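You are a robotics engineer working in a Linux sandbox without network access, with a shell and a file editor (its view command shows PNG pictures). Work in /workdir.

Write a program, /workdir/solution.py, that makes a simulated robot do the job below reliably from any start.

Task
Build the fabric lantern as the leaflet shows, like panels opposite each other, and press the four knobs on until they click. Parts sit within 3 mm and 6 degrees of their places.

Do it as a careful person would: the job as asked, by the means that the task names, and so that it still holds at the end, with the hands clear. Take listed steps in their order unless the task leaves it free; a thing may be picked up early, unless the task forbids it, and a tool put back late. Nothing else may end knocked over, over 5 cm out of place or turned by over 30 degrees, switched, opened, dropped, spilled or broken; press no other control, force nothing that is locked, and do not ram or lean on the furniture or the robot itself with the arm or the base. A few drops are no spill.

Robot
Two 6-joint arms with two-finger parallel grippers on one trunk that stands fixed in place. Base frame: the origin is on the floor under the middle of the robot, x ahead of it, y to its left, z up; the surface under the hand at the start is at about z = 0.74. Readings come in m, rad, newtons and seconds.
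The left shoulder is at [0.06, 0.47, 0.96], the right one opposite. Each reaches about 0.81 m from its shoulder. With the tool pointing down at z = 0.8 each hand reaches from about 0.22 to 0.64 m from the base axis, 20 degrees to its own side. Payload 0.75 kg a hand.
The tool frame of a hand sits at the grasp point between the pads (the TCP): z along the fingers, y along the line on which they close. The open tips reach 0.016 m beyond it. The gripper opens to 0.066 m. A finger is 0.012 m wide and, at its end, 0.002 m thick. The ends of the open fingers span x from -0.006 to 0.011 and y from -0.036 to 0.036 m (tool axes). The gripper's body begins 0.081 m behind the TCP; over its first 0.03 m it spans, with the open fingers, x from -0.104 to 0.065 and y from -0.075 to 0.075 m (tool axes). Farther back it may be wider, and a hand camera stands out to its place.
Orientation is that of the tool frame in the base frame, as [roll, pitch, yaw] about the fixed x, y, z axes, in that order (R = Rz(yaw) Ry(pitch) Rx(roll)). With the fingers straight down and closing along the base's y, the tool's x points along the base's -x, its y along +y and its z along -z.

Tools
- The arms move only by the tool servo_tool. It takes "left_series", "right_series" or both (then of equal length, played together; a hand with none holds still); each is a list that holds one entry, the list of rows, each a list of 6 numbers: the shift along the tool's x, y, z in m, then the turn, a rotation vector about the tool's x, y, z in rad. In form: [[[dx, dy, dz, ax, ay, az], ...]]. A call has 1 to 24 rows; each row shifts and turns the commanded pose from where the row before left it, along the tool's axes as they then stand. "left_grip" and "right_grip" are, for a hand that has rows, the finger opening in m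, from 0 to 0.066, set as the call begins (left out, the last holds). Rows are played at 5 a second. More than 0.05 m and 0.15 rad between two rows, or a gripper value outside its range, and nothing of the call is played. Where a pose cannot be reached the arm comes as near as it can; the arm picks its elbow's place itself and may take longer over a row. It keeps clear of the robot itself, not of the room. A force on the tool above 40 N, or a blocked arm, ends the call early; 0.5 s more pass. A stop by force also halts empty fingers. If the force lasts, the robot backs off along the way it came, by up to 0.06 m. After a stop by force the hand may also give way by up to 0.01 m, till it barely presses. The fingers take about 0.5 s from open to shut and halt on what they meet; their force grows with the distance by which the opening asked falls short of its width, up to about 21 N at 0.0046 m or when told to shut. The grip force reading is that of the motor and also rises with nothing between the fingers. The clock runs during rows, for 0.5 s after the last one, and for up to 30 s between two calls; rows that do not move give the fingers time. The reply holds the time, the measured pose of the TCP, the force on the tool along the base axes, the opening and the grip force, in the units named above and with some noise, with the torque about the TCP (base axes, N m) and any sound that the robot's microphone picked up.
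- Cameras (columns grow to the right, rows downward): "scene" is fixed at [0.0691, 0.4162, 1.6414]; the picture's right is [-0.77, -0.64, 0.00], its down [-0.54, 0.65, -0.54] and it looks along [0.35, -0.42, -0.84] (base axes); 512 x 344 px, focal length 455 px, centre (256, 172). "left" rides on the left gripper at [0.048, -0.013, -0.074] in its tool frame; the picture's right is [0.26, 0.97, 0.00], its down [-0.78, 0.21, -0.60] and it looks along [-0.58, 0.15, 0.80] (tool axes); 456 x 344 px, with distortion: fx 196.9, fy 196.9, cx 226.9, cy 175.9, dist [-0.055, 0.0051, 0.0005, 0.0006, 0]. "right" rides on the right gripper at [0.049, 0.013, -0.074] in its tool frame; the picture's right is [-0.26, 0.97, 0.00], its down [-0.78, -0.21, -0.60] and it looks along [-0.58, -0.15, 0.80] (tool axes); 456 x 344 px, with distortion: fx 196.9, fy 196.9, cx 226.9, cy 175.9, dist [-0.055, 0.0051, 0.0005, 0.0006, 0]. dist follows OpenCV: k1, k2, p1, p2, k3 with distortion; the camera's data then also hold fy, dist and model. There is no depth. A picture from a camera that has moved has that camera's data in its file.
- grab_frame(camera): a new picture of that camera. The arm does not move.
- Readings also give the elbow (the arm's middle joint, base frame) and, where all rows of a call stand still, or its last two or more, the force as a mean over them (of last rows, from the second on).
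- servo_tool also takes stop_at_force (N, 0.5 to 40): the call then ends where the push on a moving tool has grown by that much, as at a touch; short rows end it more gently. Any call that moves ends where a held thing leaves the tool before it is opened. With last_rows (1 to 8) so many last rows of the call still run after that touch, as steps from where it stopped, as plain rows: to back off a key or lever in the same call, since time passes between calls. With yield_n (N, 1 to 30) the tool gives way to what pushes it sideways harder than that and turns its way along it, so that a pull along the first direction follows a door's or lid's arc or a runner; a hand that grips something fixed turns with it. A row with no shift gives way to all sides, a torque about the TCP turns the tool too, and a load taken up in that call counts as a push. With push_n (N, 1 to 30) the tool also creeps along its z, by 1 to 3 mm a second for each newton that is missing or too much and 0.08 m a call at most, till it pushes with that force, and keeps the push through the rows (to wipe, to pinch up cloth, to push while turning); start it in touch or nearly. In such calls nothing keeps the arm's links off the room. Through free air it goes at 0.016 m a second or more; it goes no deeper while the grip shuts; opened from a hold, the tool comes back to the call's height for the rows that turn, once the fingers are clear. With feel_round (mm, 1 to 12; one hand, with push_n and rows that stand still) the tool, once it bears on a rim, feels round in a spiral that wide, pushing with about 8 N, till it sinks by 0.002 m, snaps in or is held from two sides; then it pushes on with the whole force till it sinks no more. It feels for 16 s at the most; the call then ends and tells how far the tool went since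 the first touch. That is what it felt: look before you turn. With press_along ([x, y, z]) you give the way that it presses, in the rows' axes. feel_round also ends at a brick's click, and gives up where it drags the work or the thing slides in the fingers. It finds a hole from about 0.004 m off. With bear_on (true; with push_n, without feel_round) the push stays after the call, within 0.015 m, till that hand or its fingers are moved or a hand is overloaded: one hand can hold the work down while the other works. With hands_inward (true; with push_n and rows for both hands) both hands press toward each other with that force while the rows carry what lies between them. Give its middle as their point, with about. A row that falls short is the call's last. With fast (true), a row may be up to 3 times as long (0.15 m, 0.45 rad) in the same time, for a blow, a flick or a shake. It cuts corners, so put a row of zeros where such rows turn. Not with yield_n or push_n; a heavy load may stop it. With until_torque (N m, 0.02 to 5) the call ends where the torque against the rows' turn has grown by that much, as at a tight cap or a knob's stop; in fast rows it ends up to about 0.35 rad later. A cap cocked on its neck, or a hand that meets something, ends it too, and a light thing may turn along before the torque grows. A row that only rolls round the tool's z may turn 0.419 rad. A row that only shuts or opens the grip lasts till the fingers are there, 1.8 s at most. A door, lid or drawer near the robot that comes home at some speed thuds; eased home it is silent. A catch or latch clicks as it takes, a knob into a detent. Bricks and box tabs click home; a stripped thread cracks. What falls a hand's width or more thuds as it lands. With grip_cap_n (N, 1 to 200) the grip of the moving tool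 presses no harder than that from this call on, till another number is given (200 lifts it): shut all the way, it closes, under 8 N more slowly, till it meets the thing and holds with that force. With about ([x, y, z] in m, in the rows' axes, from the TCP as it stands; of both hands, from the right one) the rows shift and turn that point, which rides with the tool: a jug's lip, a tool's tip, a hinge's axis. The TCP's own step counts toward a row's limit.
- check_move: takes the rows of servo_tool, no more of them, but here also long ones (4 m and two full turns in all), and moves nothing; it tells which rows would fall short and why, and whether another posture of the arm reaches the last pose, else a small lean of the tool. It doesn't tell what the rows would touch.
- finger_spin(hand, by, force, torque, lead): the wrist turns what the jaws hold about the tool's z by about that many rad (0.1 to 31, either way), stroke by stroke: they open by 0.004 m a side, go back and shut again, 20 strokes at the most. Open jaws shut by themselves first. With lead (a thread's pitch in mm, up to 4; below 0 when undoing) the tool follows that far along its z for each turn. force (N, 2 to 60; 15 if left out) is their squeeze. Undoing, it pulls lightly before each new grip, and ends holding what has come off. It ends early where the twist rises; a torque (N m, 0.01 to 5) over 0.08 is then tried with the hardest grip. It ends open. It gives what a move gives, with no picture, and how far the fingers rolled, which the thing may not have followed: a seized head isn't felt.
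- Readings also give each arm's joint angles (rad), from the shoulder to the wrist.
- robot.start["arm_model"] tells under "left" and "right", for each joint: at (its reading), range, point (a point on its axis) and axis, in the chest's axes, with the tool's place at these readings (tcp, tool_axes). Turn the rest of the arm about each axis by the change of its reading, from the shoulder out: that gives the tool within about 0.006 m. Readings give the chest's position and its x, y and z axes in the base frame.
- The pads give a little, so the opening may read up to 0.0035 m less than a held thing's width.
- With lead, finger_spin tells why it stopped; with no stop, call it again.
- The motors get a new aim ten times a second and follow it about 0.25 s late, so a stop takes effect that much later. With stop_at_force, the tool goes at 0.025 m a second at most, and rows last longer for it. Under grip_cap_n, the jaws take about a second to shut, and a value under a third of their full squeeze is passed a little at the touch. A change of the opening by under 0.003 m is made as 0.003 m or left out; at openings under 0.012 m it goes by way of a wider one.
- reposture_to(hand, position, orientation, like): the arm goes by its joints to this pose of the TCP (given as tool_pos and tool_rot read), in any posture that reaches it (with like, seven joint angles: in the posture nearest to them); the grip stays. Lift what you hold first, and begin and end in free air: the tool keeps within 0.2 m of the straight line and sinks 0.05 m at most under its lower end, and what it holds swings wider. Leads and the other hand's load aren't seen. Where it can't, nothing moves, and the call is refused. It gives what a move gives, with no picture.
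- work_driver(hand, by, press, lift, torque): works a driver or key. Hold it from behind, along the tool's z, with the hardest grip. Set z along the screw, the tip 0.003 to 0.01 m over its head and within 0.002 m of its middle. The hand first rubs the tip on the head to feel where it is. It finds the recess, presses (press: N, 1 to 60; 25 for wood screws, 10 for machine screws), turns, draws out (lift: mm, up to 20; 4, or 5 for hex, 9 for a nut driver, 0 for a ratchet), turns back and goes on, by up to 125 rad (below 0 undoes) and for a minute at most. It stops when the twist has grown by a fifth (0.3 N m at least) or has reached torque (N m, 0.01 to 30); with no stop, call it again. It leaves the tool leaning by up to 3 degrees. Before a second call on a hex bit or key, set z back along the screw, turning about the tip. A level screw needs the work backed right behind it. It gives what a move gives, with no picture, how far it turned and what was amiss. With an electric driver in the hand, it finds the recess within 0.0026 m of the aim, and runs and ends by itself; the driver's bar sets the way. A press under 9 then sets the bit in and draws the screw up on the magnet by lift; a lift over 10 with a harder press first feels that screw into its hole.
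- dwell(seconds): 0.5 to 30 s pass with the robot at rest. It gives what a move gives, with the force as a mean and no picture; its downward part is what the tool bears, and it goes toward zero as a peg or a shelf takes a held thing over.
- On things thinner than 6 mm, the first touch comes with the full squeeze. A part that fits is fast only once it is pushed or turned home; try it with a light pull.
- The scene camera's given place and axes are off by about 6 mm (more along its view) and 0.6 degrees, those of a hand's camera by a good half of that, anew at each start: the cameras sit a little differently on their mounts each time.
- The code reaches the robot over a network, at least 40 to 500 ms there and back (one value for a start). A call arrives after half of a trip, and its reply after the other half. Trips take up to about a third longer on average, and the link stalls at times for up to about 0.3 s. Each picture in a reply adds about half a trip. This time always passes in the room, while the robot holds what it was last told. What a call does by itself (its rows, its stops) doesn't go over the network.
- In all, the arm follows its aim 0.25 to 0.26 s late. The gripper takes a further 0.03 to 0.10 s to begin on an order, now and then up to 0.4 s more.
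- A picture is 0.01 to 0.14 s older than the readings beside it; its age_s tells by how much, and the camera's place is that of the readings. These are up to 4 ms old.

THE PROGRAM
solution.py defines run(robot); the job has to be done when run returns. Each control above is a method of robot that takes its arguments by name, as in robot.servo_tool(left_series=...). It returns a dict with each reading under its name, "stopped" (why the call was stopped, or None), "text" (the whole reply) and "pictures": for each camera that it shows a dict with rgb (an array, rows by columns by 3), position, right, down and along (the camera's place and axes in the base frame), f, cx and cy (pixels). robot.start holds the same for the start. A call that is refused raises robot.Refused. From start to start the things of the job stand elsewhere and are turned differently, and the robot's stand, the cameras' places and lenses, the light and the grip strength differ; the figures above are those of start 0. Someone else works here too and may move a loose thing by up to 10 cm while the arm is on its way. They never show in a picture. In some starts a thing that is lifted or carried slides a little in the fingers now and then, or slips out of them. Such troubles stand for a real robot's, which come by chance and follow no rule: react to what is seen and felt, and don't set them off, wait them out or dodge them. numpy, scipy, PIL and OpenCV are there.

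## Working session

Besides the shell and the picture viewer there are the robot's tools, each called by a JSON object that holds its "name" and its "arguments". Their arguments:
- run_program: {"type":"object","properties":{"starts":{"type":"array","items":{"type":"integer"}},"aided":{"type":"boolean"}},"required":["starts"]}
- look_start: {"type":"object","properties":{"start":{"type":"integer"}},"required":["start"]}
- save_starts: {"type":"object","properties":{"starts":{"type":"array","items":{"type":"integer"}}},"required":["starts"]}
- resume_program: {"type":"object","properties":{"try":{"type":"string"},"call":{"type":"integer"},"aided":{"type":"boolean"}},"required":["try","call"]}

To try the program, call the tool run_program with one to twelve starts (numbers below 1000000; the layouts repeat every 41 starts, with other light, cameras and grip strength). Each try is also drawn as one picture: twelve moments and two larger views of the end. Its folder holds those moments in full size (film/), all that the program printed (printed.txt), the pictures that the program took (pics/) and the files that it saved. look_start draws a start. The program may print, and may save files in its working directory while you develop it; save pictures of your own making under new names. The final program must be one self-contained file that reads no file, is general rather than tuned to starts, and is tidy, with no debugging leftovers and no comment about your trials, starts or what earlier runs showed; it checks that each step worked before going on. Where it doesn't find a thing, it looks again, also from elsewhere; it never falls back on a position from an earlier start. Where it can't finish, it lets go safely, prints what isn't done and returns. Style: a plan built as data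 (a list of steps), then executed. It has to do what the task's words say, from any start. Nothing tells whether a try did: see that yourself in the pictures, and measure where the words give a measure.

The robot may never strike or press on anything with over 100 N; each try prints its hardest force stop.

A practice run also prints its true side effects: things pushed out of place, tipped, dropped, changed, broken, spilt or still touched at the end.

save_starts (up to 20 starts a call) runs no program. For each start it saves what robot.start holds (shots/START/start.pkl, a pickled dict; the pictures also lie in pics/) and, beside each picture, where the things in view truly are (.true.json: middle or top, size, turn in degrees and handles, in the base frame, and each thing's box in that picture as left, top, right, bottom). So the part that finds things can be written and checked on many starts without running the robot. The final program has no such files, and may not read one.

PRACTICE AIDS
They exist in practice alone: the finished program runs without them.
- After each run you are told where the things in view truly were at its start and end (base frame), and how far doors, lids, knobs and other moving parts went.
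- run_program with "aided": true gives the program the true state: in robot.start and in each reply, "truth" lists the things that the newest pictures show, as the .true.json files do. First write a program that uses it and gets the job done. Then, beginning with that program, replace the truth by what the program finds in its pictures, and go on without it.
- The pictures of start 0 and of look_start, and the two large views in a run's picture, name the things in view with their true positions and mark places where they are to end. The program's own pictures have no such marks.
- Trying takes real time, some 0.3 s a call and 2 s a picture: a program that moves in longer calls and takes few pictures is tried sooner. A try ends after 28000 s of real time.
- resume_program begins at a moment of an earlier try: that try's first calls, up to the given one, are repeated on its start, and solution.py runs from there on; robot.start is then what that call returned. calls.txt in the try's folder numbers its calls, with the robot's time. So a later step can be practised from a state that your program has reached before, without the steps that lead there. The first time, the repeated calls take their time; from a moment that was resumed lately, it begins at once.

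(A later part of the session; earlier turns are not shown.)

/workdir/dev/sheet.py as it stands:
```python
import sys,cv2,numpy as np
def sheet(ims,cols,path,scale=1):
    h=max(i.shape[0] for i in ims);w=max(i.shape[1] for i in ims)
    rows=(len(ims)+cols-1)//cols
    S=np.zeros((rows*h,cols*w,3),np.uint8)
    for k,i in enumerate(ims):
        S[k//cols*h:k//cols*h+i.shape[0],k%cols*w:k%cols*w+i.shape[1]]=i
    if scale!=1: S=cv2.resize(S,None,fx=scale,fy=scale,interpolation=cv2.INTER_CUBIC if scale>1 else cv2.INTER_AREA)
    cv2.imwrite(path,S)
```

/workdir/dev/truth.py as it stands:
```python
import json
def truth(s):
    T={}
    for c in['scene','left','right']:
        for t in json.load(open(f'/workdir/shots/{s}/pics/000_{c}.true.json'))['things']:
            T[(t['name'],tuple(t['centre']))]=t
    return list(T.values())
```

View /workdir/v/a.png

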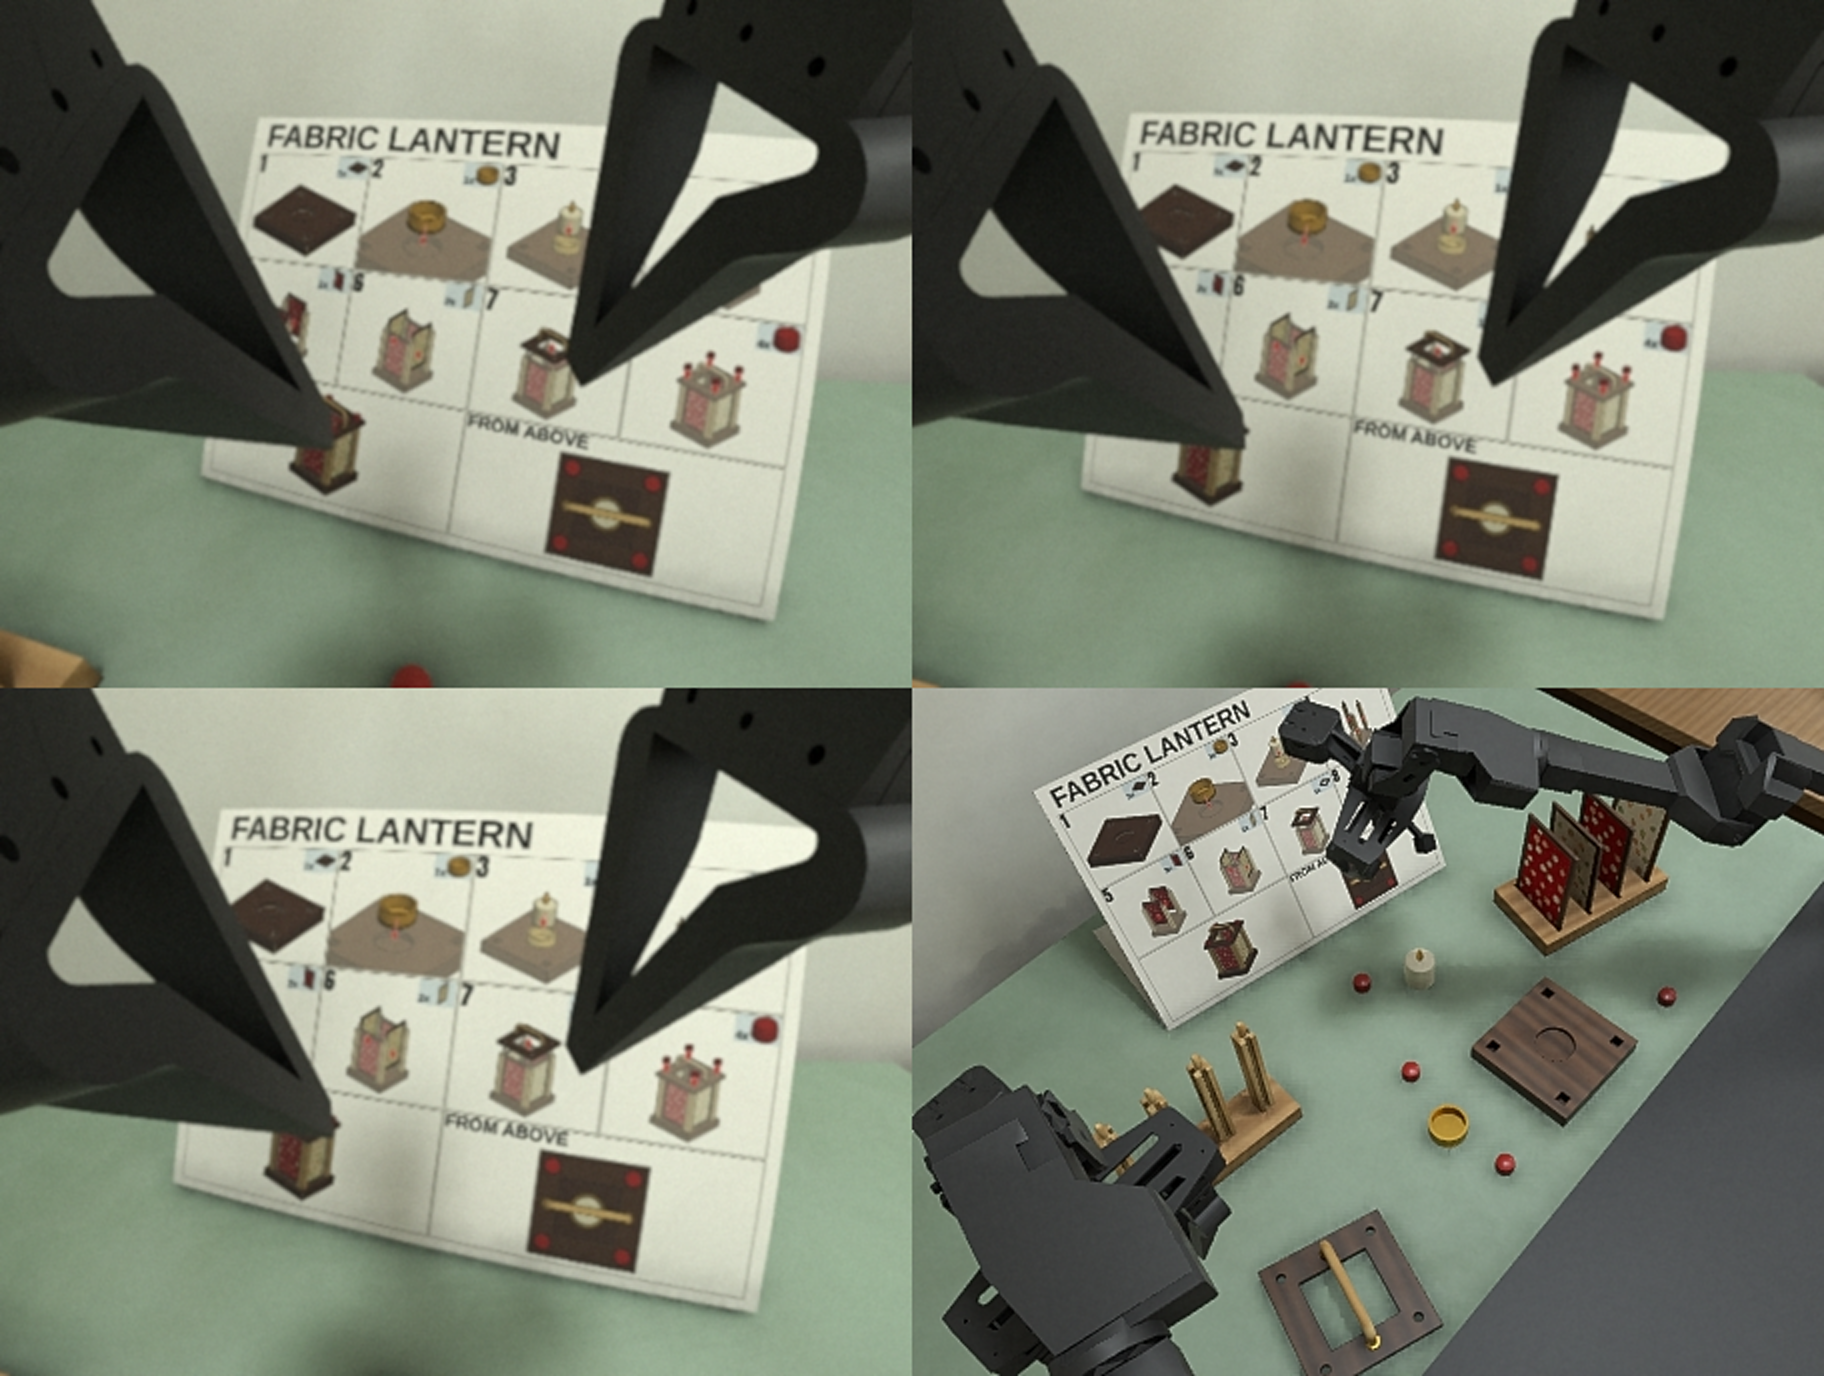

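View /workdir/v/c.png

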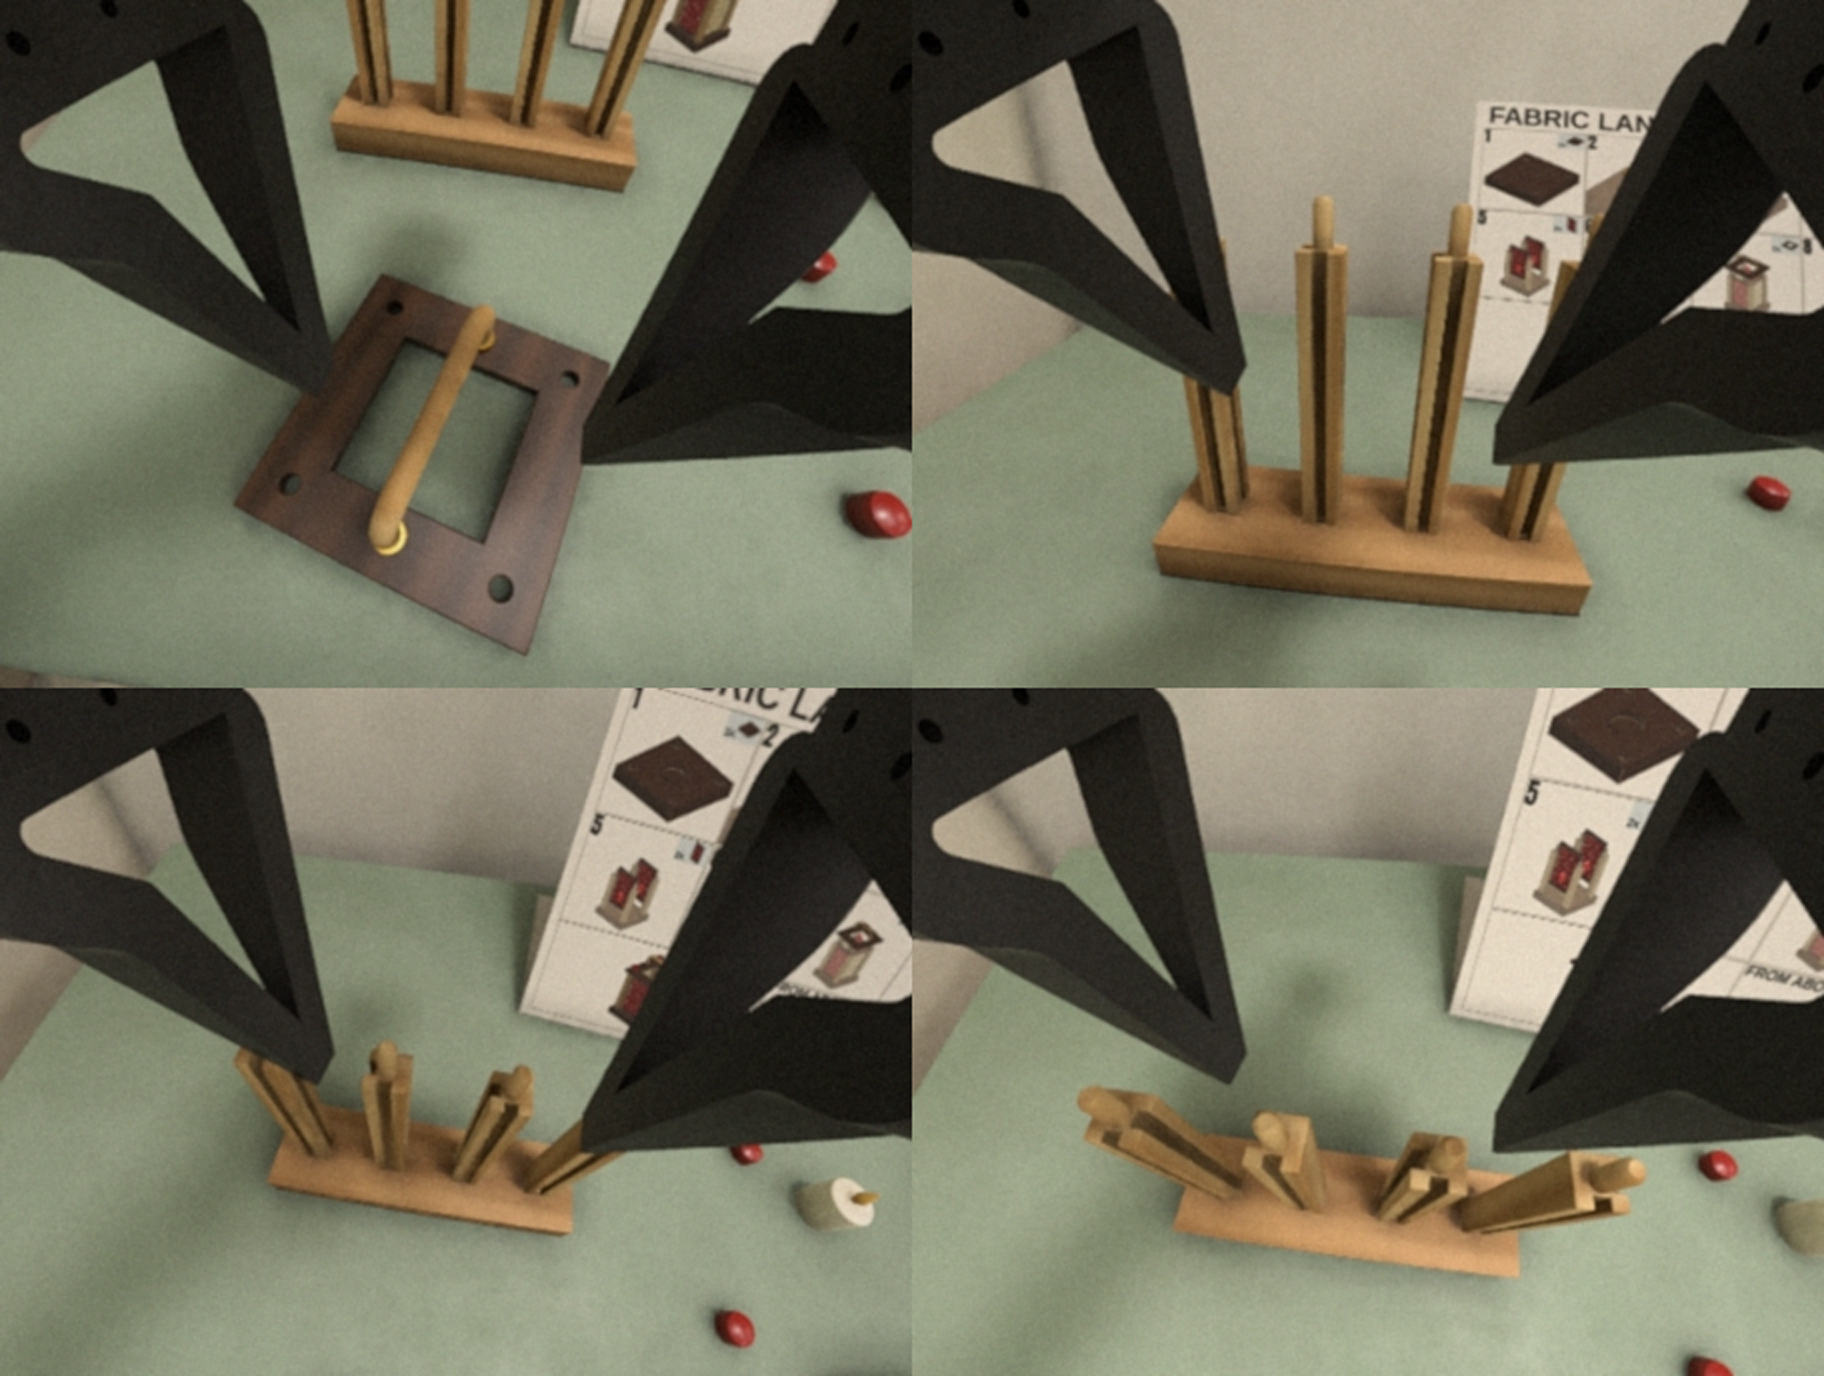

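View /workdir/runs/006_start0/film.png

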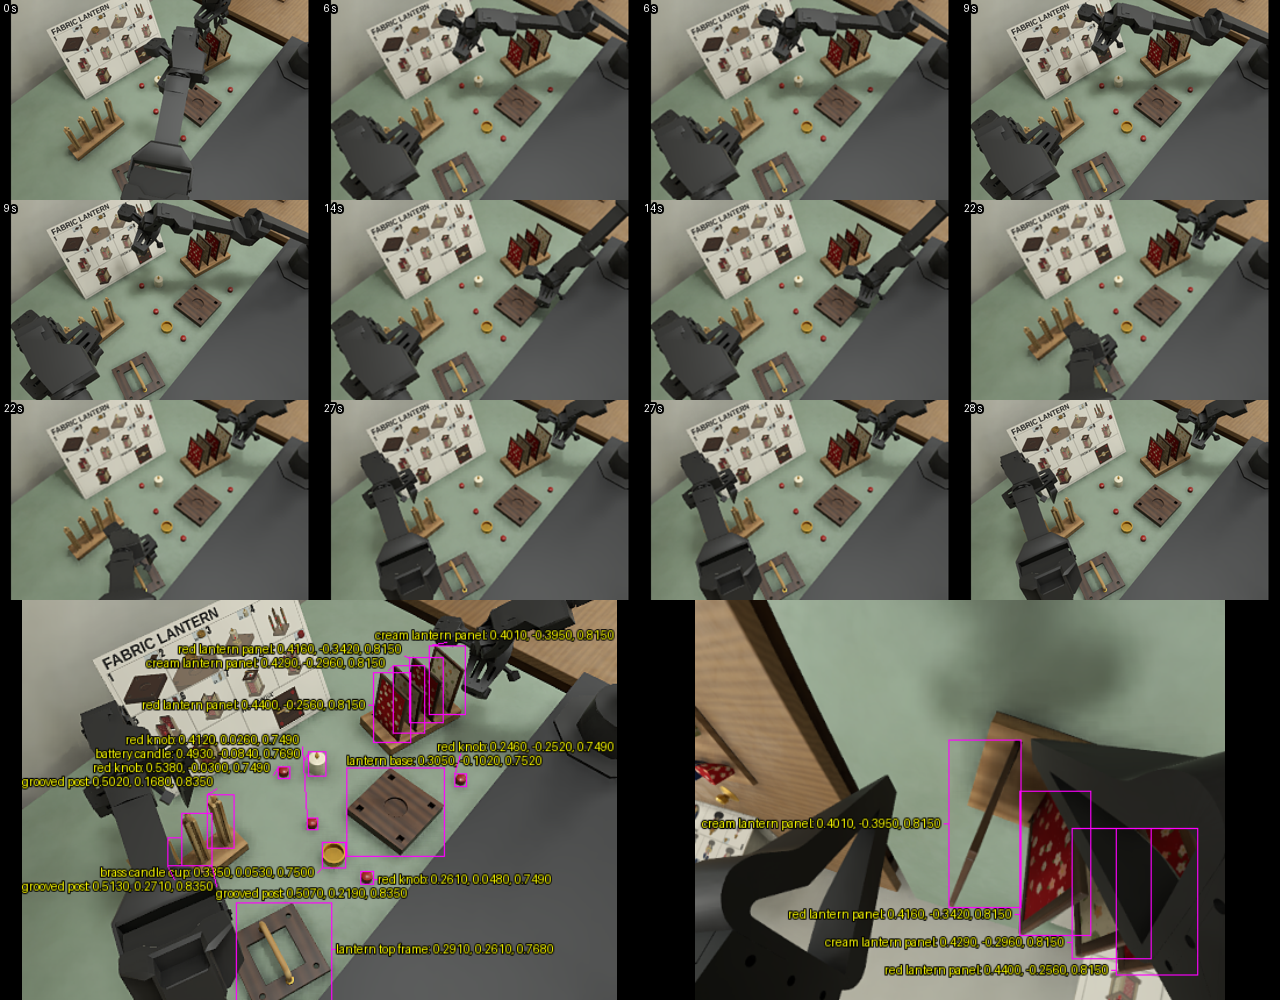

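```bash
cd /workdir
cat > dev/kin.py <<'E'
import numpy as np, time, pickle, sys
from scipy.spatial.transform import Rotation as Ro
def rot(v): return Ro.from_rotvec(v).as_matrix()
def rotvec(R): return Ro.from_matrix(R).as_rotvec()
def Rx(a): return rot([a,0,0])
def Ry(a): return rot([0,a,0])
def Rz(a): return rot([0,0,a])
def TT(R=np.eye(3),p=(0,0,0)):
    T=np.eye(4);T[:3,:3]=R;T[:3,3]=p;return T
inv=np.linalg.inv
L1,L2,L3,BEND=0.30586,0.3,0.1998,0.19598
SIDE={'left':1,'right':-1}
def fk(h,q):
    s=-SIDE[h]
    R=Rz(s*q[0])@Ry(q[1]);p=np.array([.06,.47*SIDE[h],.96])+R@[L1*np.sin(BEND),0,L1*np.cos(BEND)]
    R=R@Ry(q[2]-np.pi/2);p=p+R@[L2,0,0]
    R=R@Rx(s*q[3])@Ry(q[4])@Rx(s*q[5]);p=p+R@[L3,0,0]
    return TT(R@Ry(np.pi/2),p)
def ik(h,T):
    s=-SIDE[h];w=T[:3,3]-L3*T[:3,2]-[.06,.47*SIDE[h],.96]
    az=np.arctan2(w[1],w[0]);r=np.hypot(w[0],w[1]);d=np.linalg.norm(w)
    if d>L1+L2-.004: return None
    a=np.arctan2(r,w[2])-np.arccos((L1**2+d*d-L2**2)/(2*L1*d));q1=a-BEND
    q2=np.pi-np.arccos((L1**2+L2**2-d*d)/(2*L1*L2))+BEND
    M=(Rz(az)@Ry(q1+q2-np.pi/2)).T@T[:3,:3]@Ry(-np.pi/2)
    return np.array([s*az,q1,q2,s*np.arctan2(M[1,0],-M[2,0]),np.arccos(M[0,0]),s*np.arctan2(M[0,1],M[0,2])])
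def pose(r,h): return TT(Ro.from_euler('xyz',r[h+'_tool_rot']).as_matrix(),r[h+'_tool_pos'])
def joints(r,h): return np.delete(r[h+'_joint angles'],2)
DOWN=np.diag([-1.,1,-1])
class Rec:
    def __init__(s,robot): s.r=robot;s.log=[('start',{},robot.start)];s.start=robot.start;s.Refused=robot.Refused
    def __getattr__(s,n):
        def f(**k):
            o=getattr(s.r,n)(**k);s.log.append((n,k,o));return o
        return f
    def note(s,**k): s.log.append(('note',k,None))
    def save(s): pickle.dump(s.log,open('rec.pkl','wb'))
class A:
    def __init__(s,robot,h):
        s.r=robot;s.h=h;s.T=pose(robot.start,h);s.o=robot.start
        pic=robot.start['pictures'][h]
        s.cam=inv(s.T)@TT(rot(rotvec(np.array([pic['right'],pic['down'],pic['along']]).T)),pic['position'])
    def go(s,T,step=.03,hold=1,**k):
        q=ik(s.h,T)
        if q is None or q[4]>2.17 or abs(q[5])>3.0: print('unreach',T[:3,3],q);return None
        rv=rotvec(s.T[:3,:3].T@T[:3,:3]);d=T[:3,3]-s.T[:3,3]
        n=int(max(np.linalg.norm(d)/step,np.linalg.norm(rv)/.13))+1
        rows=[];Rc=s.T[:3,:3]
        for i in range(n):
            rows.append([*(Rc.T@d/n),*(rv/n)]);Rc=Rc@rot(rv/n)
        rows=[[float(x) for x in r] for r in rows]+[[0.]*6]*hold
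        while rows:
            o=s.r.servo_tool(**{s.h+'_series':[rows[:24]]},**k);rows=rows[24:]
        s.T=T.copy();s.o=o;s.r.note(h=s.h,cmd=s.T)
        M=pose(o,s.h)
        print('go',s.h,T[:3,3].round(4),'err',((M[:3,3]-T[:3,3])*1000).round(1),'dq',((ik(s.h,M)-q)*1000).round(1),'F',o[s.h+'_wrist_force'],o['stopped'],o['t'])
        return o
    def snap(s): return s.r.grab_frame(camera=s.h)
def run(robot):
    sys.stdout=open('log.txt','w');np.set_printoptions(suppress=True,linewidth=200)
    r=Rec(robot)
    try: main(r)
    finally: r.save();sys.stdout.flush()
E
python3 - <<'E'
import sys;sys.path.insert(0,'dev')
from kin import *
for s in range(4):
  d=pickle.load(open(f'shots/{s}/start.pkl','rb'))
  for h in SIDE:
    q=np.delete(d['arm_model'][h]['at'],2);E=inv(fk(h,q))@pose(d,h)
    print((E[:3,3]*1e3).round(2),(rotvec(E[:3,:3])*1e3).round(1),(ik(h,fk(h,q))-q).round(5))
    pic=d['pictures'][h];C=inv(pose(d,h))@TT(np.array([pic['right'],pic['down'],pic['along']]).T,pic['position']);print('   cam',C[:3,3].round(4),rotvec(C[:3,:3]).round(4),pic['cx'],pic['cy'],pic['dist'])
E
cat > dev/e1.py <<'E'
def main(r):
    R=A(r,'right');L=A(r,'left');rng=np.random.default_rng(1)
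    b=np.array([t for t in r.start['truth'] if t['name']=='lantern base'][0]['centre'])
    home={'left':TT(DOWN,[.28,.42,1.08]),'right':TT(DOWN,[.28,-.42,1.08])}
    L.go(home['left']);R.go(home['right']);r.grab_frame(camera='scene')
    for a in (R,L):
        n=0
        sh=np.array([.06,.47*SIDE[a.h]]);az=np.arctan2(b[1]-sh[1],b[0]-sh[0])
        while n<30:
            yaw=az+(n/29-.5)*2*2.2
            Rt=Rz(az)@Ry(-rng.uniform(-.2,.5))@Rx(rng.uniform(-.3,.3))@Rz(yaw-az)@DOWN
            for k in range(30):
                v=np.array([rng.uniform(-.1,.1),rng.uniform(-.45,-.2),1]);v*=rng.uniform(.17,.28)/np.linalg.norm(v)
                p=b-Rt@(a.cam[:3,:3]@v+a.cam[:3,3])
                q=ik(a.h,TT(Rt,p))
                if p[2]>.83 and p[0]>.24 and q is not None and q[4]<2.1 and q[2]>.55: break
            else: continue
            if n==0: a.go(TT(Rt,[*(sh+(p[:2]-sh)*.85),1.0]))
            a.go(TT(Rt,p));a.snap();n+=1
        a.go(TT(Rt,[*(sh+(p[:2]-sh)*.85),1.0]));a.go(TT(Rz(az)@DOWN,[*(sh+(p[:2]-sh)*.75),1.0]))
        a.go(home[a.h])
E
cat dev/kin.py dev/e1.py > solution.py
```

```text
[-0.05 -0.03 -0.05] [ 0.  -0.4 -1.2] [ 0.  0.  0.  0. -0.  0.]
   cam [ 0.0479 -0.0133 -0.0732] [-0.5436 -0.4194  1.2649] 226.9 175.9 [-0.055   0.0051  0.0005  0.0006  0.    ]
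[ 0.22 -0.03 -0.15] [-0.7 -0.6  1. ] [ 0.  0. -0. -0.  0.  0.]
   cam [ 0.0485  0.0126 -0.0735] [-0.4475 -0.5831  1.7592] 226.9 175.9 [-0.055   0.0051  0.0005  0.0006  0.    ]
[-0.04 -0.05 -0.05] [ 0.5 -1.9 -0.3] [ 0. -0.  0.  0. -0. -0.]
   cam [ 0.0476 -0.0135 -0.073 ] [-0.543  -0.4176  1.265 ] 226.9 175.9 [-0.055   0.0051  0.0005  0.0006  0.    ]
[-0.05 -0.15 -0.15] [-0.7 -0.3  1.4] [ 0. -0.  0. -0. -0.  0.]
   cam [ 0.0485  0.0127 -0.0733] [-0.4478 -0.5841  1.7592] 226.9 175.9 [-0.055   0.0051  0.0005  0.0006  0.    ]
[-0.04 -0.16 -0.08] [ 0.1 -1.9 -1.2] [ 0. -0.  0. -0. -0.  0.]
   cam [ 0.0476 -0.0129 -0.073 ] [-0.5446 -0.4181  1.2662] 226.9 175.9 [-0.055   0.0051  0.0005  0.0006  0.    ]
[-0.17 -0.21 -0.23] [-0.1 -0.2  1.5] [ 0. -0.  0.  0.  0.  0.]
   cam [ 0.0484  0.0128 -0.0733] [-0.4504 -0.5824  1.7601] 226.9 175.9 [-0.055   0.0051  0.0005  0.0006  0.    ]
[-0.36 -0.11  0.  ] [-0.1 -0.3 -0.1] [ 0. -0.  0.  0.  0.  0.]
   cam [ 0.0484 -0.0125 -0.0736] [-0.5441 -0.4205  1.2637] 226.9 175.9 [-0.055   0.0051  0.0005  0.0006  0.    ]
[-0.06 -0.24  0.01] [ 0.6 -1.2  2.2] [ 0. -0.  0.  0. -0.  0.]
   cam [ 0.0484  0.0129 -0.0737] [-0.4486 -0.5829  1.7582] 226.9 175.9 [-0.055   0.0051  0.0005  0.0006  0.    ]
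```

{"name": "run_program", "arguments": {"starts": [14,55], "aided": true}}

```text
start 14: the program ran to its end; ended at 148 s after 132 calls; force stops 0; side effects: none; picture: runs/007_start14/film.png
truly, at the start (base frame, m): lantern base middle [0.325, -0.014, 0.752], turned 0.0 degrees; brass candle cup middle [0.371, -0.291, 0.75], turned -72.0 degrees; battery candle middle [0.363, -0.176, 0.769], turned 136.0 degrees; grooved post middle [0.451, 0.295, 0.835], turned -178.0 degrees; red lantern panel middle [0.49, -0.242, 0.815], turned 1.0 degrees; grooved post middle [0.454, 0.243, 0.835], turned 92.0 degrees; cream lantern panel middle [0.491, -0.284, 0.815], turned 1.0 degrees; grooved post middle [0.456, 0.191, 0.835], turned 92.0 degrees; red lantern panel middle [0.492, -0.332, 0.815], turned 1.0 degrees; grooved post middle [0.458, 0.139, 0.835], turned -178.0 degrees; cream lantern panel middle [0.493, -0.386, 0.815], turned 1.0 degrees; lantern top frame middle [0.329, 0.263, 0.768], turned 86.0 degrees; red knob middle [0.461, -0.068, 0.749], turned 150.0 degrees; post block middle [0.455, 0.217, 0.752], turned -88.0 degrees; panel block middle [0.492, -0.311, 0.752], turned -89.0 degrees; leaflet middle [0.727, -0.043, 0.873], turned -100.0 degrees
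truly, at the end (base frame, m): lantern base middle [0.325, -0.014, 0.752], turned 0.0 degrees; brass candle cup middle [0.371, -0.291, 0.75], turned -72.0 degrees; battery candle middle [0.363, -0.176, 0.769], turned 136.0 degrees; grooved post middle [0.451, 0.295, 0.835], turned -178.0 degrees; red lantern panel middle [0.49, -0.242, 0.815], turned 1.0 degrees; grooved post middle [0.454, 0.243, 0.835], turned 92.0 degrees; cream lantern panel middle [0.491, -0.284, 0.815], turned 1.0 degrees; grooved post middle [0.456, 0.191, 0.835], turned 92.0 degrees; red lantern panel middle [0.492, -0.332, 0.815], turned 1.0 degrees; grooved post middle [0.458, 0.139, 0.835], turned -178.0 degrees; cream lantern panel middle [0.493, -0.386, 0.815], turned 1.0 degrees; lantern top frame middle [0.329, 0.263, 0.768], turned 86.0 degrees; red knob middle [0.461, -0.068, 0.749], turned 150.0 degrees; red knob middle [0.522, 0.081, 0.749], turned 18.0 degrees; post block middle [0.455, 0.217, 0.752], turned -88.0 degrees; panel block middle [0.492, -0.311, 0.752], turned -89.0 degrees

start 55: the program ran to its end; ended at 133 s after 132 calls; force stops 0; side effects: none; picture: runs/007_start55/film.png
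truly, at the start (base frame, m): lantern base middle [0.325, -0.014, 0.752], turned 0.0 degrees; brass candle cup middle [0.371, -0.291, 0.75], turned -72.0 degrees; battery candle middle [0.363, -0.176, 0.769], turned 136.0 degrees; grooved post middle [0.451, 0.295, 0.835], turned -178.0 degrees; red lantern panel middle [0.49, -0.242, 0.815], turned 1.0 degrees; grooved post middle [0.454, 0.243, 0.835], turned 92.0 degrees; cream lantern panel middle [0.491, -0.284, 0.815], turned 1.0 degrees; grooved post middle [0.456, 0.191, 0.835], turned 92.0 degrees; red lantern panel middle [0.492, -0.332, 0.815], turned 1.0 degrees; grooved post middle [0.458, 0.139, 0.835], turned -178.0 degrees; cream lantern panel middle [0.493, -0.386, 0.815], turned 1.0 degrees; lantern top frame middle [0.329, 0.263, 0.768], turned 86.0 degrees; red knob middle [0.461, -0.068, 0.749], turned 150.0 degrees; red knob middle [0.522, 0.081, 0.749], turned 18.0 degrees; red knob middle [0.248, 0.145, 0.749], turned -53.0 degrees; red knob middle [0.566, 0.256, 0.749], turned -37.0 degrees
truly, at the end (base frame, m): lantern base middle [0.325, -0.014, 0.752], turned 0.0 degrees; brass candle cup middle [0.371, -0.291, 0.75], turned -72.0 degrees; battery candle middle [0.363, -0.176, 0.769], turned 136.0 degrees; grooved post middle [0.451, 0.295, 0.835], turned -178.0 degrees; red lantern panel middle [0.49, -0.242, 0.815], turned 1.0 degrees; grooved post middle [0.454, 0.243, 0.835], turned 92.0 degrees; cream lantern panel middle [0.491, -0.284, 0.815], turned 1.0 degrees; grooved post middle [0.456, 0.191, 0.835], turned 92.0 degrees; red lantern panel middle [0.492, -0.332, 0.815], turned 1.0 degrees; grooved post middle [0.458, 0.139, 0.835], turned -178.0 degrees; cream lantern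 panel middle [0.493, -0.386, 0.815], turned 1.0 degrees; lantern top frame middle [0.329, 0.263, 0.768], turned 86.0 degrees; red knob middle [0.461, -0.068, 0.749], turned 150.0 degrees; red knob middle [0.522, 0.081, 0.749], turned 18.0 degrees; red knob middle [0.248, 0.145, 0.749], turned -53.0 degrees; red knob middle [0.566, 0.256, 0.749], turned -37.0 degrees
```

```bash
cd /workdir; sed -n '1,14p;40,50p' runs/007_start14/log.txt; python3 - <<'E'
import sys,glob;sys.path.insert(0,'dev')
from sheet import *
f=sorted(glob.glob('runs/007_start14/pics/*.png'))[4:]
g=sorted(glob.glob('runs/007_start55/pics/*.png'))[4:]
sheet([cv2.imread(x)[::-1,::-1] for x in f[2::10]+g[5::20]],3,'v/a.png',1)
E
```

```text
go left [0.28 0.42 1.08] err [3.8 0.3 2.4] dq [ -9.    9.3 -15.    4.6   0.7  -8. ] F [5.2, -2.6, 3.8] None 2.5
go right [ 0.28 -0.42  1.08] err [ 0.3  4.1 -0.5] dq [ 6.5  2.   0.2 12.3 -5.1  6.8] F [5.9, 2.9, 2.5] None 5.7
go right [ 0.3072 -0.0775  1.    ] err [ 0.2 -4.   2.2] dq [ -6.5  -9.8   7.1   1.1   6.4 -10.4] F [-5.8, -7.3, -2.7] None 9.5
go right [ 0.3508 -0.0083  0.8669] err [ 3.7 -4.7  1.3] dq [-11.6  -2.4  -0.5   0.9  12.4  -5.8] F [-6.9, -9.8, 0.4] None 11.7
go right [ 0.3367 -0.0229  0.8409] err [ 5.8 -0.5  2.4] dq [-11.7   4.4 -15.7   5.7  10.   -5.1] F [1.6, 2.0, 2.1] None 13.6
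go right [ 0.3021 -0.0208  0.8673] err [ 2.7 -0.2 -6.3] dq [ -6.6  19.2 -11.8   6.7   5.7 -10.8] F [4.8, 6.6, -2.4] None 15.7
go right [ 0.2983 -0.0101  0.8677] err [ 0.6 -2.6  1.2] dq [-2.2 -8.  10.2 -2.4 -1.2  2. ] F [-2.6, -9.1, -0.4] None 17.8
go right [ 0.2772 -0.0321  0.8573] err [ 1.9 -0.6 -5.3] dq [ -2.4  18.  -13.4  -2.2  13.9   9.8] F [3.2, 8.7, -3.5] None 19.6
go right [ 0.3644 -0.0211  0.9052] err [-1.9  0.4  1.4] dq [ 2.9  0.4 -4.7  1.2  8.7  9. ] F [-11.3, -13.8, -1.6] None 22.0
go right [ 0.3004 -0.0763  0.8855] err [ 5.3  0.1 -4.4] dq [ -9.   20.5 -18.   -3.    9.7  -0.5] F [5.8, 7.7, -1.8] None 24.4
go right [ 0.2442 -0.0006  0.8764] err [ 1.5 -4.1 -0.9] dq [ -2.6 -10.   22.1  -8.5 -11.5  -0.7] F [-2.4, -10.4, 0.0] None 26.7
go right [ 0.3256 -0.0228  0.9206] err [ 1.2 -1.1  0.8] dq [-1.2 -1.9 -0.  -5.3  1.7  5. ] F [-8.1, -11.3, -1.2] None 28.9
go right [ 0.3245 -0.0209  0.8575] err [ 3.9 -1.5  3.1] dq [-8.  -7.1  2.   0.7 -2.6  7.4] F [-3.2, -4.9, 2.1] None 30.9
go right [ 0.2762 -0.0525  0.8519] err [ 2.  -1.1 -5.8] dq [-2.6 16.6 -6.6 -7.1  5.2  1.2] F [4.2, 8.7, -3.0] None 33.4
go left [0.3023 0.0353 0.8675] err [-17.1 195.  107.1] dq [-601.6 -585.8  366.1  989.3  481.2 4259.8] F [5.5, -5.3, 1.4] None 94.5
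go left [ 0.3635 -0.0032  0.9413] err [-73.9 217.4  55.9] dq [-361.6 -932.8 1233.8  398.8 -436.2 4866.8] F [-5.0, 5.0, -2.3] None 96.1
go left [ 0.3163 -0.0164  0.94  ] err [-26.4 230.5  57.5] dq [-501.4 -945.8 1246.5  549.  -514.6 4581.1] F [2.5, -0.7, 0.3] None 97.5
go left [0.3448 0.0009 0.8353] err [-53.2 212.4 161.1] dq [ -350.  -1216.   1409.8   298.6  -601.5  4566.7] F [0.2, -1.4, 2.9] None 99.0
go left [0.3509 0.0109 0.8999] err [-46.6 240.2 138.1] dq [ -522.2 -1101.4  1241.3   410.2  -396.3  4432.1] F [-0.4, -0.1, -5.3] None 101.0
go left [0.3484 0.0168 0.9046] err [-44.  234.4 134. ] dq [ -538.1 -1133.4  1312.4   456.2  -489.2  4265.2] F [-0.6, 0.0, -4.3] None 102.5
go left [0.3594 0.0573 0.9318] err [-10.8 204.6 129.9] dq [-595.5 -281.   148.4  435.5  724.7 4321.5] F [-8.0, 1.2, -2.6] None 104.7
go left [0.2986 0.0094 0.8376] err [-22.2 239.5 130.8] dq [-994.4 -717.8  884.5 1555.5  332.4 3041.8] F [6.9, -2.0, -1.7] None 107.1
go left [0.3423 0.0088 0.8902] err [-57.2 242.9 103.4] dq [ -668.5 -1025.3  1367.1   725.3  -357.   3832.3] F [-1.1, 1.1, -5.3] None 108.9
go left [0.2801 0.0215 0.9219] err [  8.4 288.9  45.8] dq [-1168.3  -566.   1005.4  1072.1   174.1  3167.1] F [1.3, -1.2, 2.7] None 110.9
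go left [ 0.3313 -0.0107  0.8654] err [-56.1 276.8 107.2] dq [ -821.6 -1228.   1781.7   942.8  -551.6  3455.9] F [7.1, 0.2, -0.7] None 112.7
```

View /workdir/v/a.png

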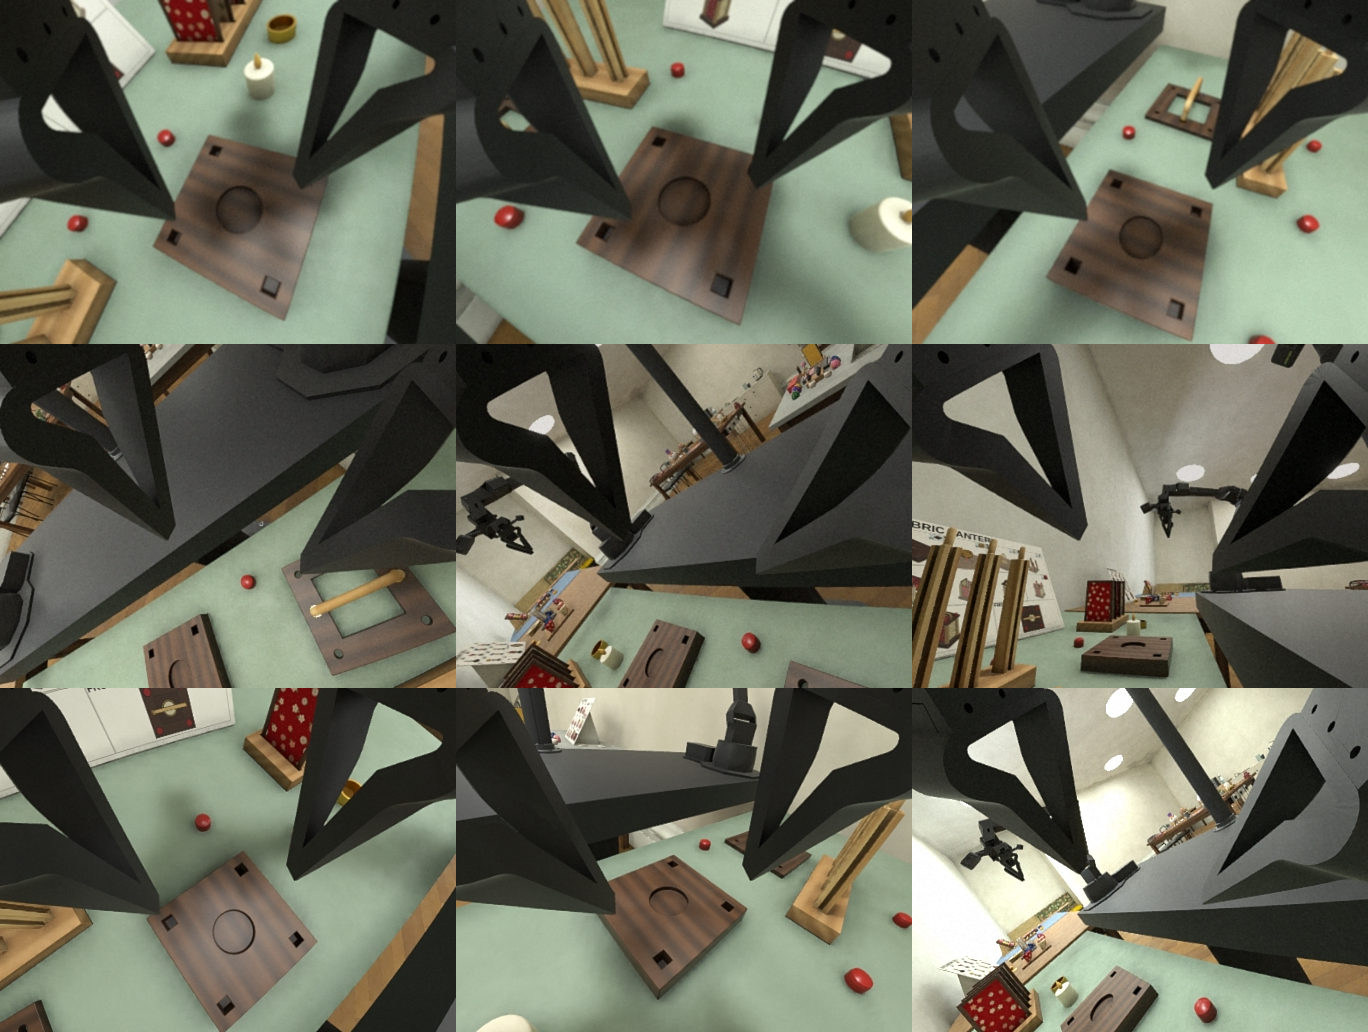

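```bash
cd /workdir; cat > dev/vis0.py <<'E'
from kin import *
import cv2
from sheet import sheet
K=(196.9,226.9,175.9);D=(-0.055,0.0051,0.0005,0.0006)
def proj(P):
    z=np.maximum(P[...,2],1e-3);x=P[...,0]/z;y=P[...,1]/z;r=np.minimum(x*x+y*y,4)
    g=1+D[0]*r+D[1]*r*r
    return np.stack([K[0]*(x*g+2*D[2]*x*y+D[3]*(r+2*x*x))+K[1],K[0]*(y*g+D[2]*(r+2*y*y)+2*D[3]*x*y)+K[2]],-1)-.5
def rays(uv):
    p=cv2.undistortPointsIter(np.array(uv,float).reshape(-1,1,2)+.5,np.array([[K[0],0,K[1]],[0,K[0],K[2]],[0,0,1]]),np.array(D),None,None,(3,40,1e-6)).reshape(-1,2)
    return np.c_[p,np.ones(len(p))]
def ap(T,P): return np.asarray(P)@T[:3,:3].T+T[:3,3]
def tw(x): return TT(rot(x[3:6]),x[:3])
def camT(p): return TT(rot(rotvec(np.array([p['right'],p['down'],p['along']]).T)),p['position'])
def load(run):
    out=[];last=None;cmd={};hist={'left':[],'right':[]}
    for n,k,o in pickle.load(open(f'/workdir/runs/{run}/rec.pkl','rb')):
        if n=='note':
            if 'cmd' in k: cmd[k['h']]=k['cmd']
        elif n=='grab_frame':
            h=k['camera']
            if h!='scene': p=o['pictures'][h];out.append(dict(h=h,rgb=p['rgb'],C=camT(p),T=pose(last,h),q=joints(last,h),o=last,cmd=cmd.get(h),truth=o.get('truth'),open=last[h+'_opening'],age=p['age_s']))
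        elif 't' in o: last=o
    return out
def samp(img,uv): return cv2.remap(img,uv[...,0].astype('f4'),uv[...,1].astype('f4'),cv2.INTER_CUBIC,borderMode=cv2.BORDER_REPLICATE)
def seg(a,b,step=.003,m=.0015):
    a=np.array(a,float);b=np.array(b,float);L=np.linalg.norm(b-a);n=step if step>=1 else max(2,int(L/step))
    t=np.linspace(m/L,1-m/L,n)[:,None];return np.c_[a+t*(b-a),np.tile((b-a)/L,(n,1))]
def find(img,uv,n,r):
    s=np.arange(-r-1,r+1.01,.5);t=n[:,::-1]*[1,-1]
    pr=sum(samp(img,uv[:,None]+s[:,None]*n[:,None]+k*t[:,None]) for k in(-1,0,1))/3
    g=np.linalg.norm(pr[:,2:]-pr[:,:-2],axis=-1);s=s[1:-1]
    i=np.argmax((g*np.exp(-.5*(s/r)**2))[:,1:-1]*((g[:,1:-1]>=g[:,2:])&(g[:,1:-1]>=g[:,:-2])),1)+1;j=np.arange(len(uv))
    a,b,c=g[j,i-1],g[j,i],g[j,i+1]
    return s[i]+.25*np.clip((a-c)/np.minimum(a-2*b+c,-1e-6),-1,1),b*(b>=a)*(b>=c)
def fingers(rgb):
    f=cv2.GaussianBlur(rgb.astype('f4'),(0,0),1.2)
    return f
def base_edges(eye,g=(.068,.052,.007,.0235),sel=None):
    E=[];w,c,s,r=g;V=[];kind=[]
    for k in range(4):
        R=Rz(k*np.pi/2);e=R.T@eye
        def add(x,v,kd): E.append(np.c_[x[:,:3]@R.T,x[:,3:]@R.T]);V.append(np.full(len(x),v));kind.append(np.full(len(x),kd))
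        add(seg((w,-w,0),(w,w,0),30),e[0]<w,0);add(seg((w,-w,-.024),(w,w,-.024),30),e[0]>w,0)
        add(seg((w,w,0),(w,w,-.024),4),(e[0]>w)!=(e[1]>w),0)
        for j in range(4):
            Q=Rz(j*np.pi/2);add(seg(Q@(s,-s,0)+(c,c,0),Q@(s,s,0)+(c,c,0),4,.003),(Q.T@(e-(c,c,0)))[0]<-.02,1)
    a=np.linspace(0,2*np.pi,40,endpoint=False);E.append(np.c_[r*np.cos(a),r*np.sin(a),0*a,-np.sin(a),np.cos(a),0*a]);V.append(np.zeros(40,bool));kind.append(np.full(40,2))
    return np.vstack(E),np.concatenate(V),np.concatenate(kind)
def draw(rgb,uvs,s=2,cols=((0,255,255),(255,0,255),(0,255,0),(255,255,0),(0,0,255)),gam=.7):
    im=cv2.resize((255*(rgb[...,::-1]/255.)**gam).astype('u1'),None,fx=s,fy=s,interpolation=cv2.INTER_CUBIC)
    for uv,c in zip(uvs,cols):
        for u in uv:
            if np.abs(u).max()<1000: cv2.circle(im,tuple(int(round(x)) for x in((u+.5)*s-.5)),1 if s>1 else 0,c,-1)
    return im
E
cd dev; python3 - <<'E'
from vis0 import *
ims=[]
for run in('007_start14','007_start55'):
  V=load(run)
  for v in V[1:30:10]:
    X=inv(v['C'])@TT(np.eye(3),[.325,-.014,.764]);E,ok,_=base_edges(inv(X)[:3,3])
    ims.append(draw(v['rgb'],[proj(ap(X,E[:,:3]))],1))
# finger images over all starts
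for h in SIDE:
    A_=np.array([pickle.load(open(f'../shots/{s}/start.pkl','rb'))['pictures'][h]['rgb'] for s in range(43)]).astype('f4')
    ims.append(cv2.cvtColor(((A_.max(-1)<62).mean(0)*255).astype('u1'),cv2.COLOR_GRAY2BGR))
sheet(ims,3,'../v/a.png')
E
```

```text
(no output)
```

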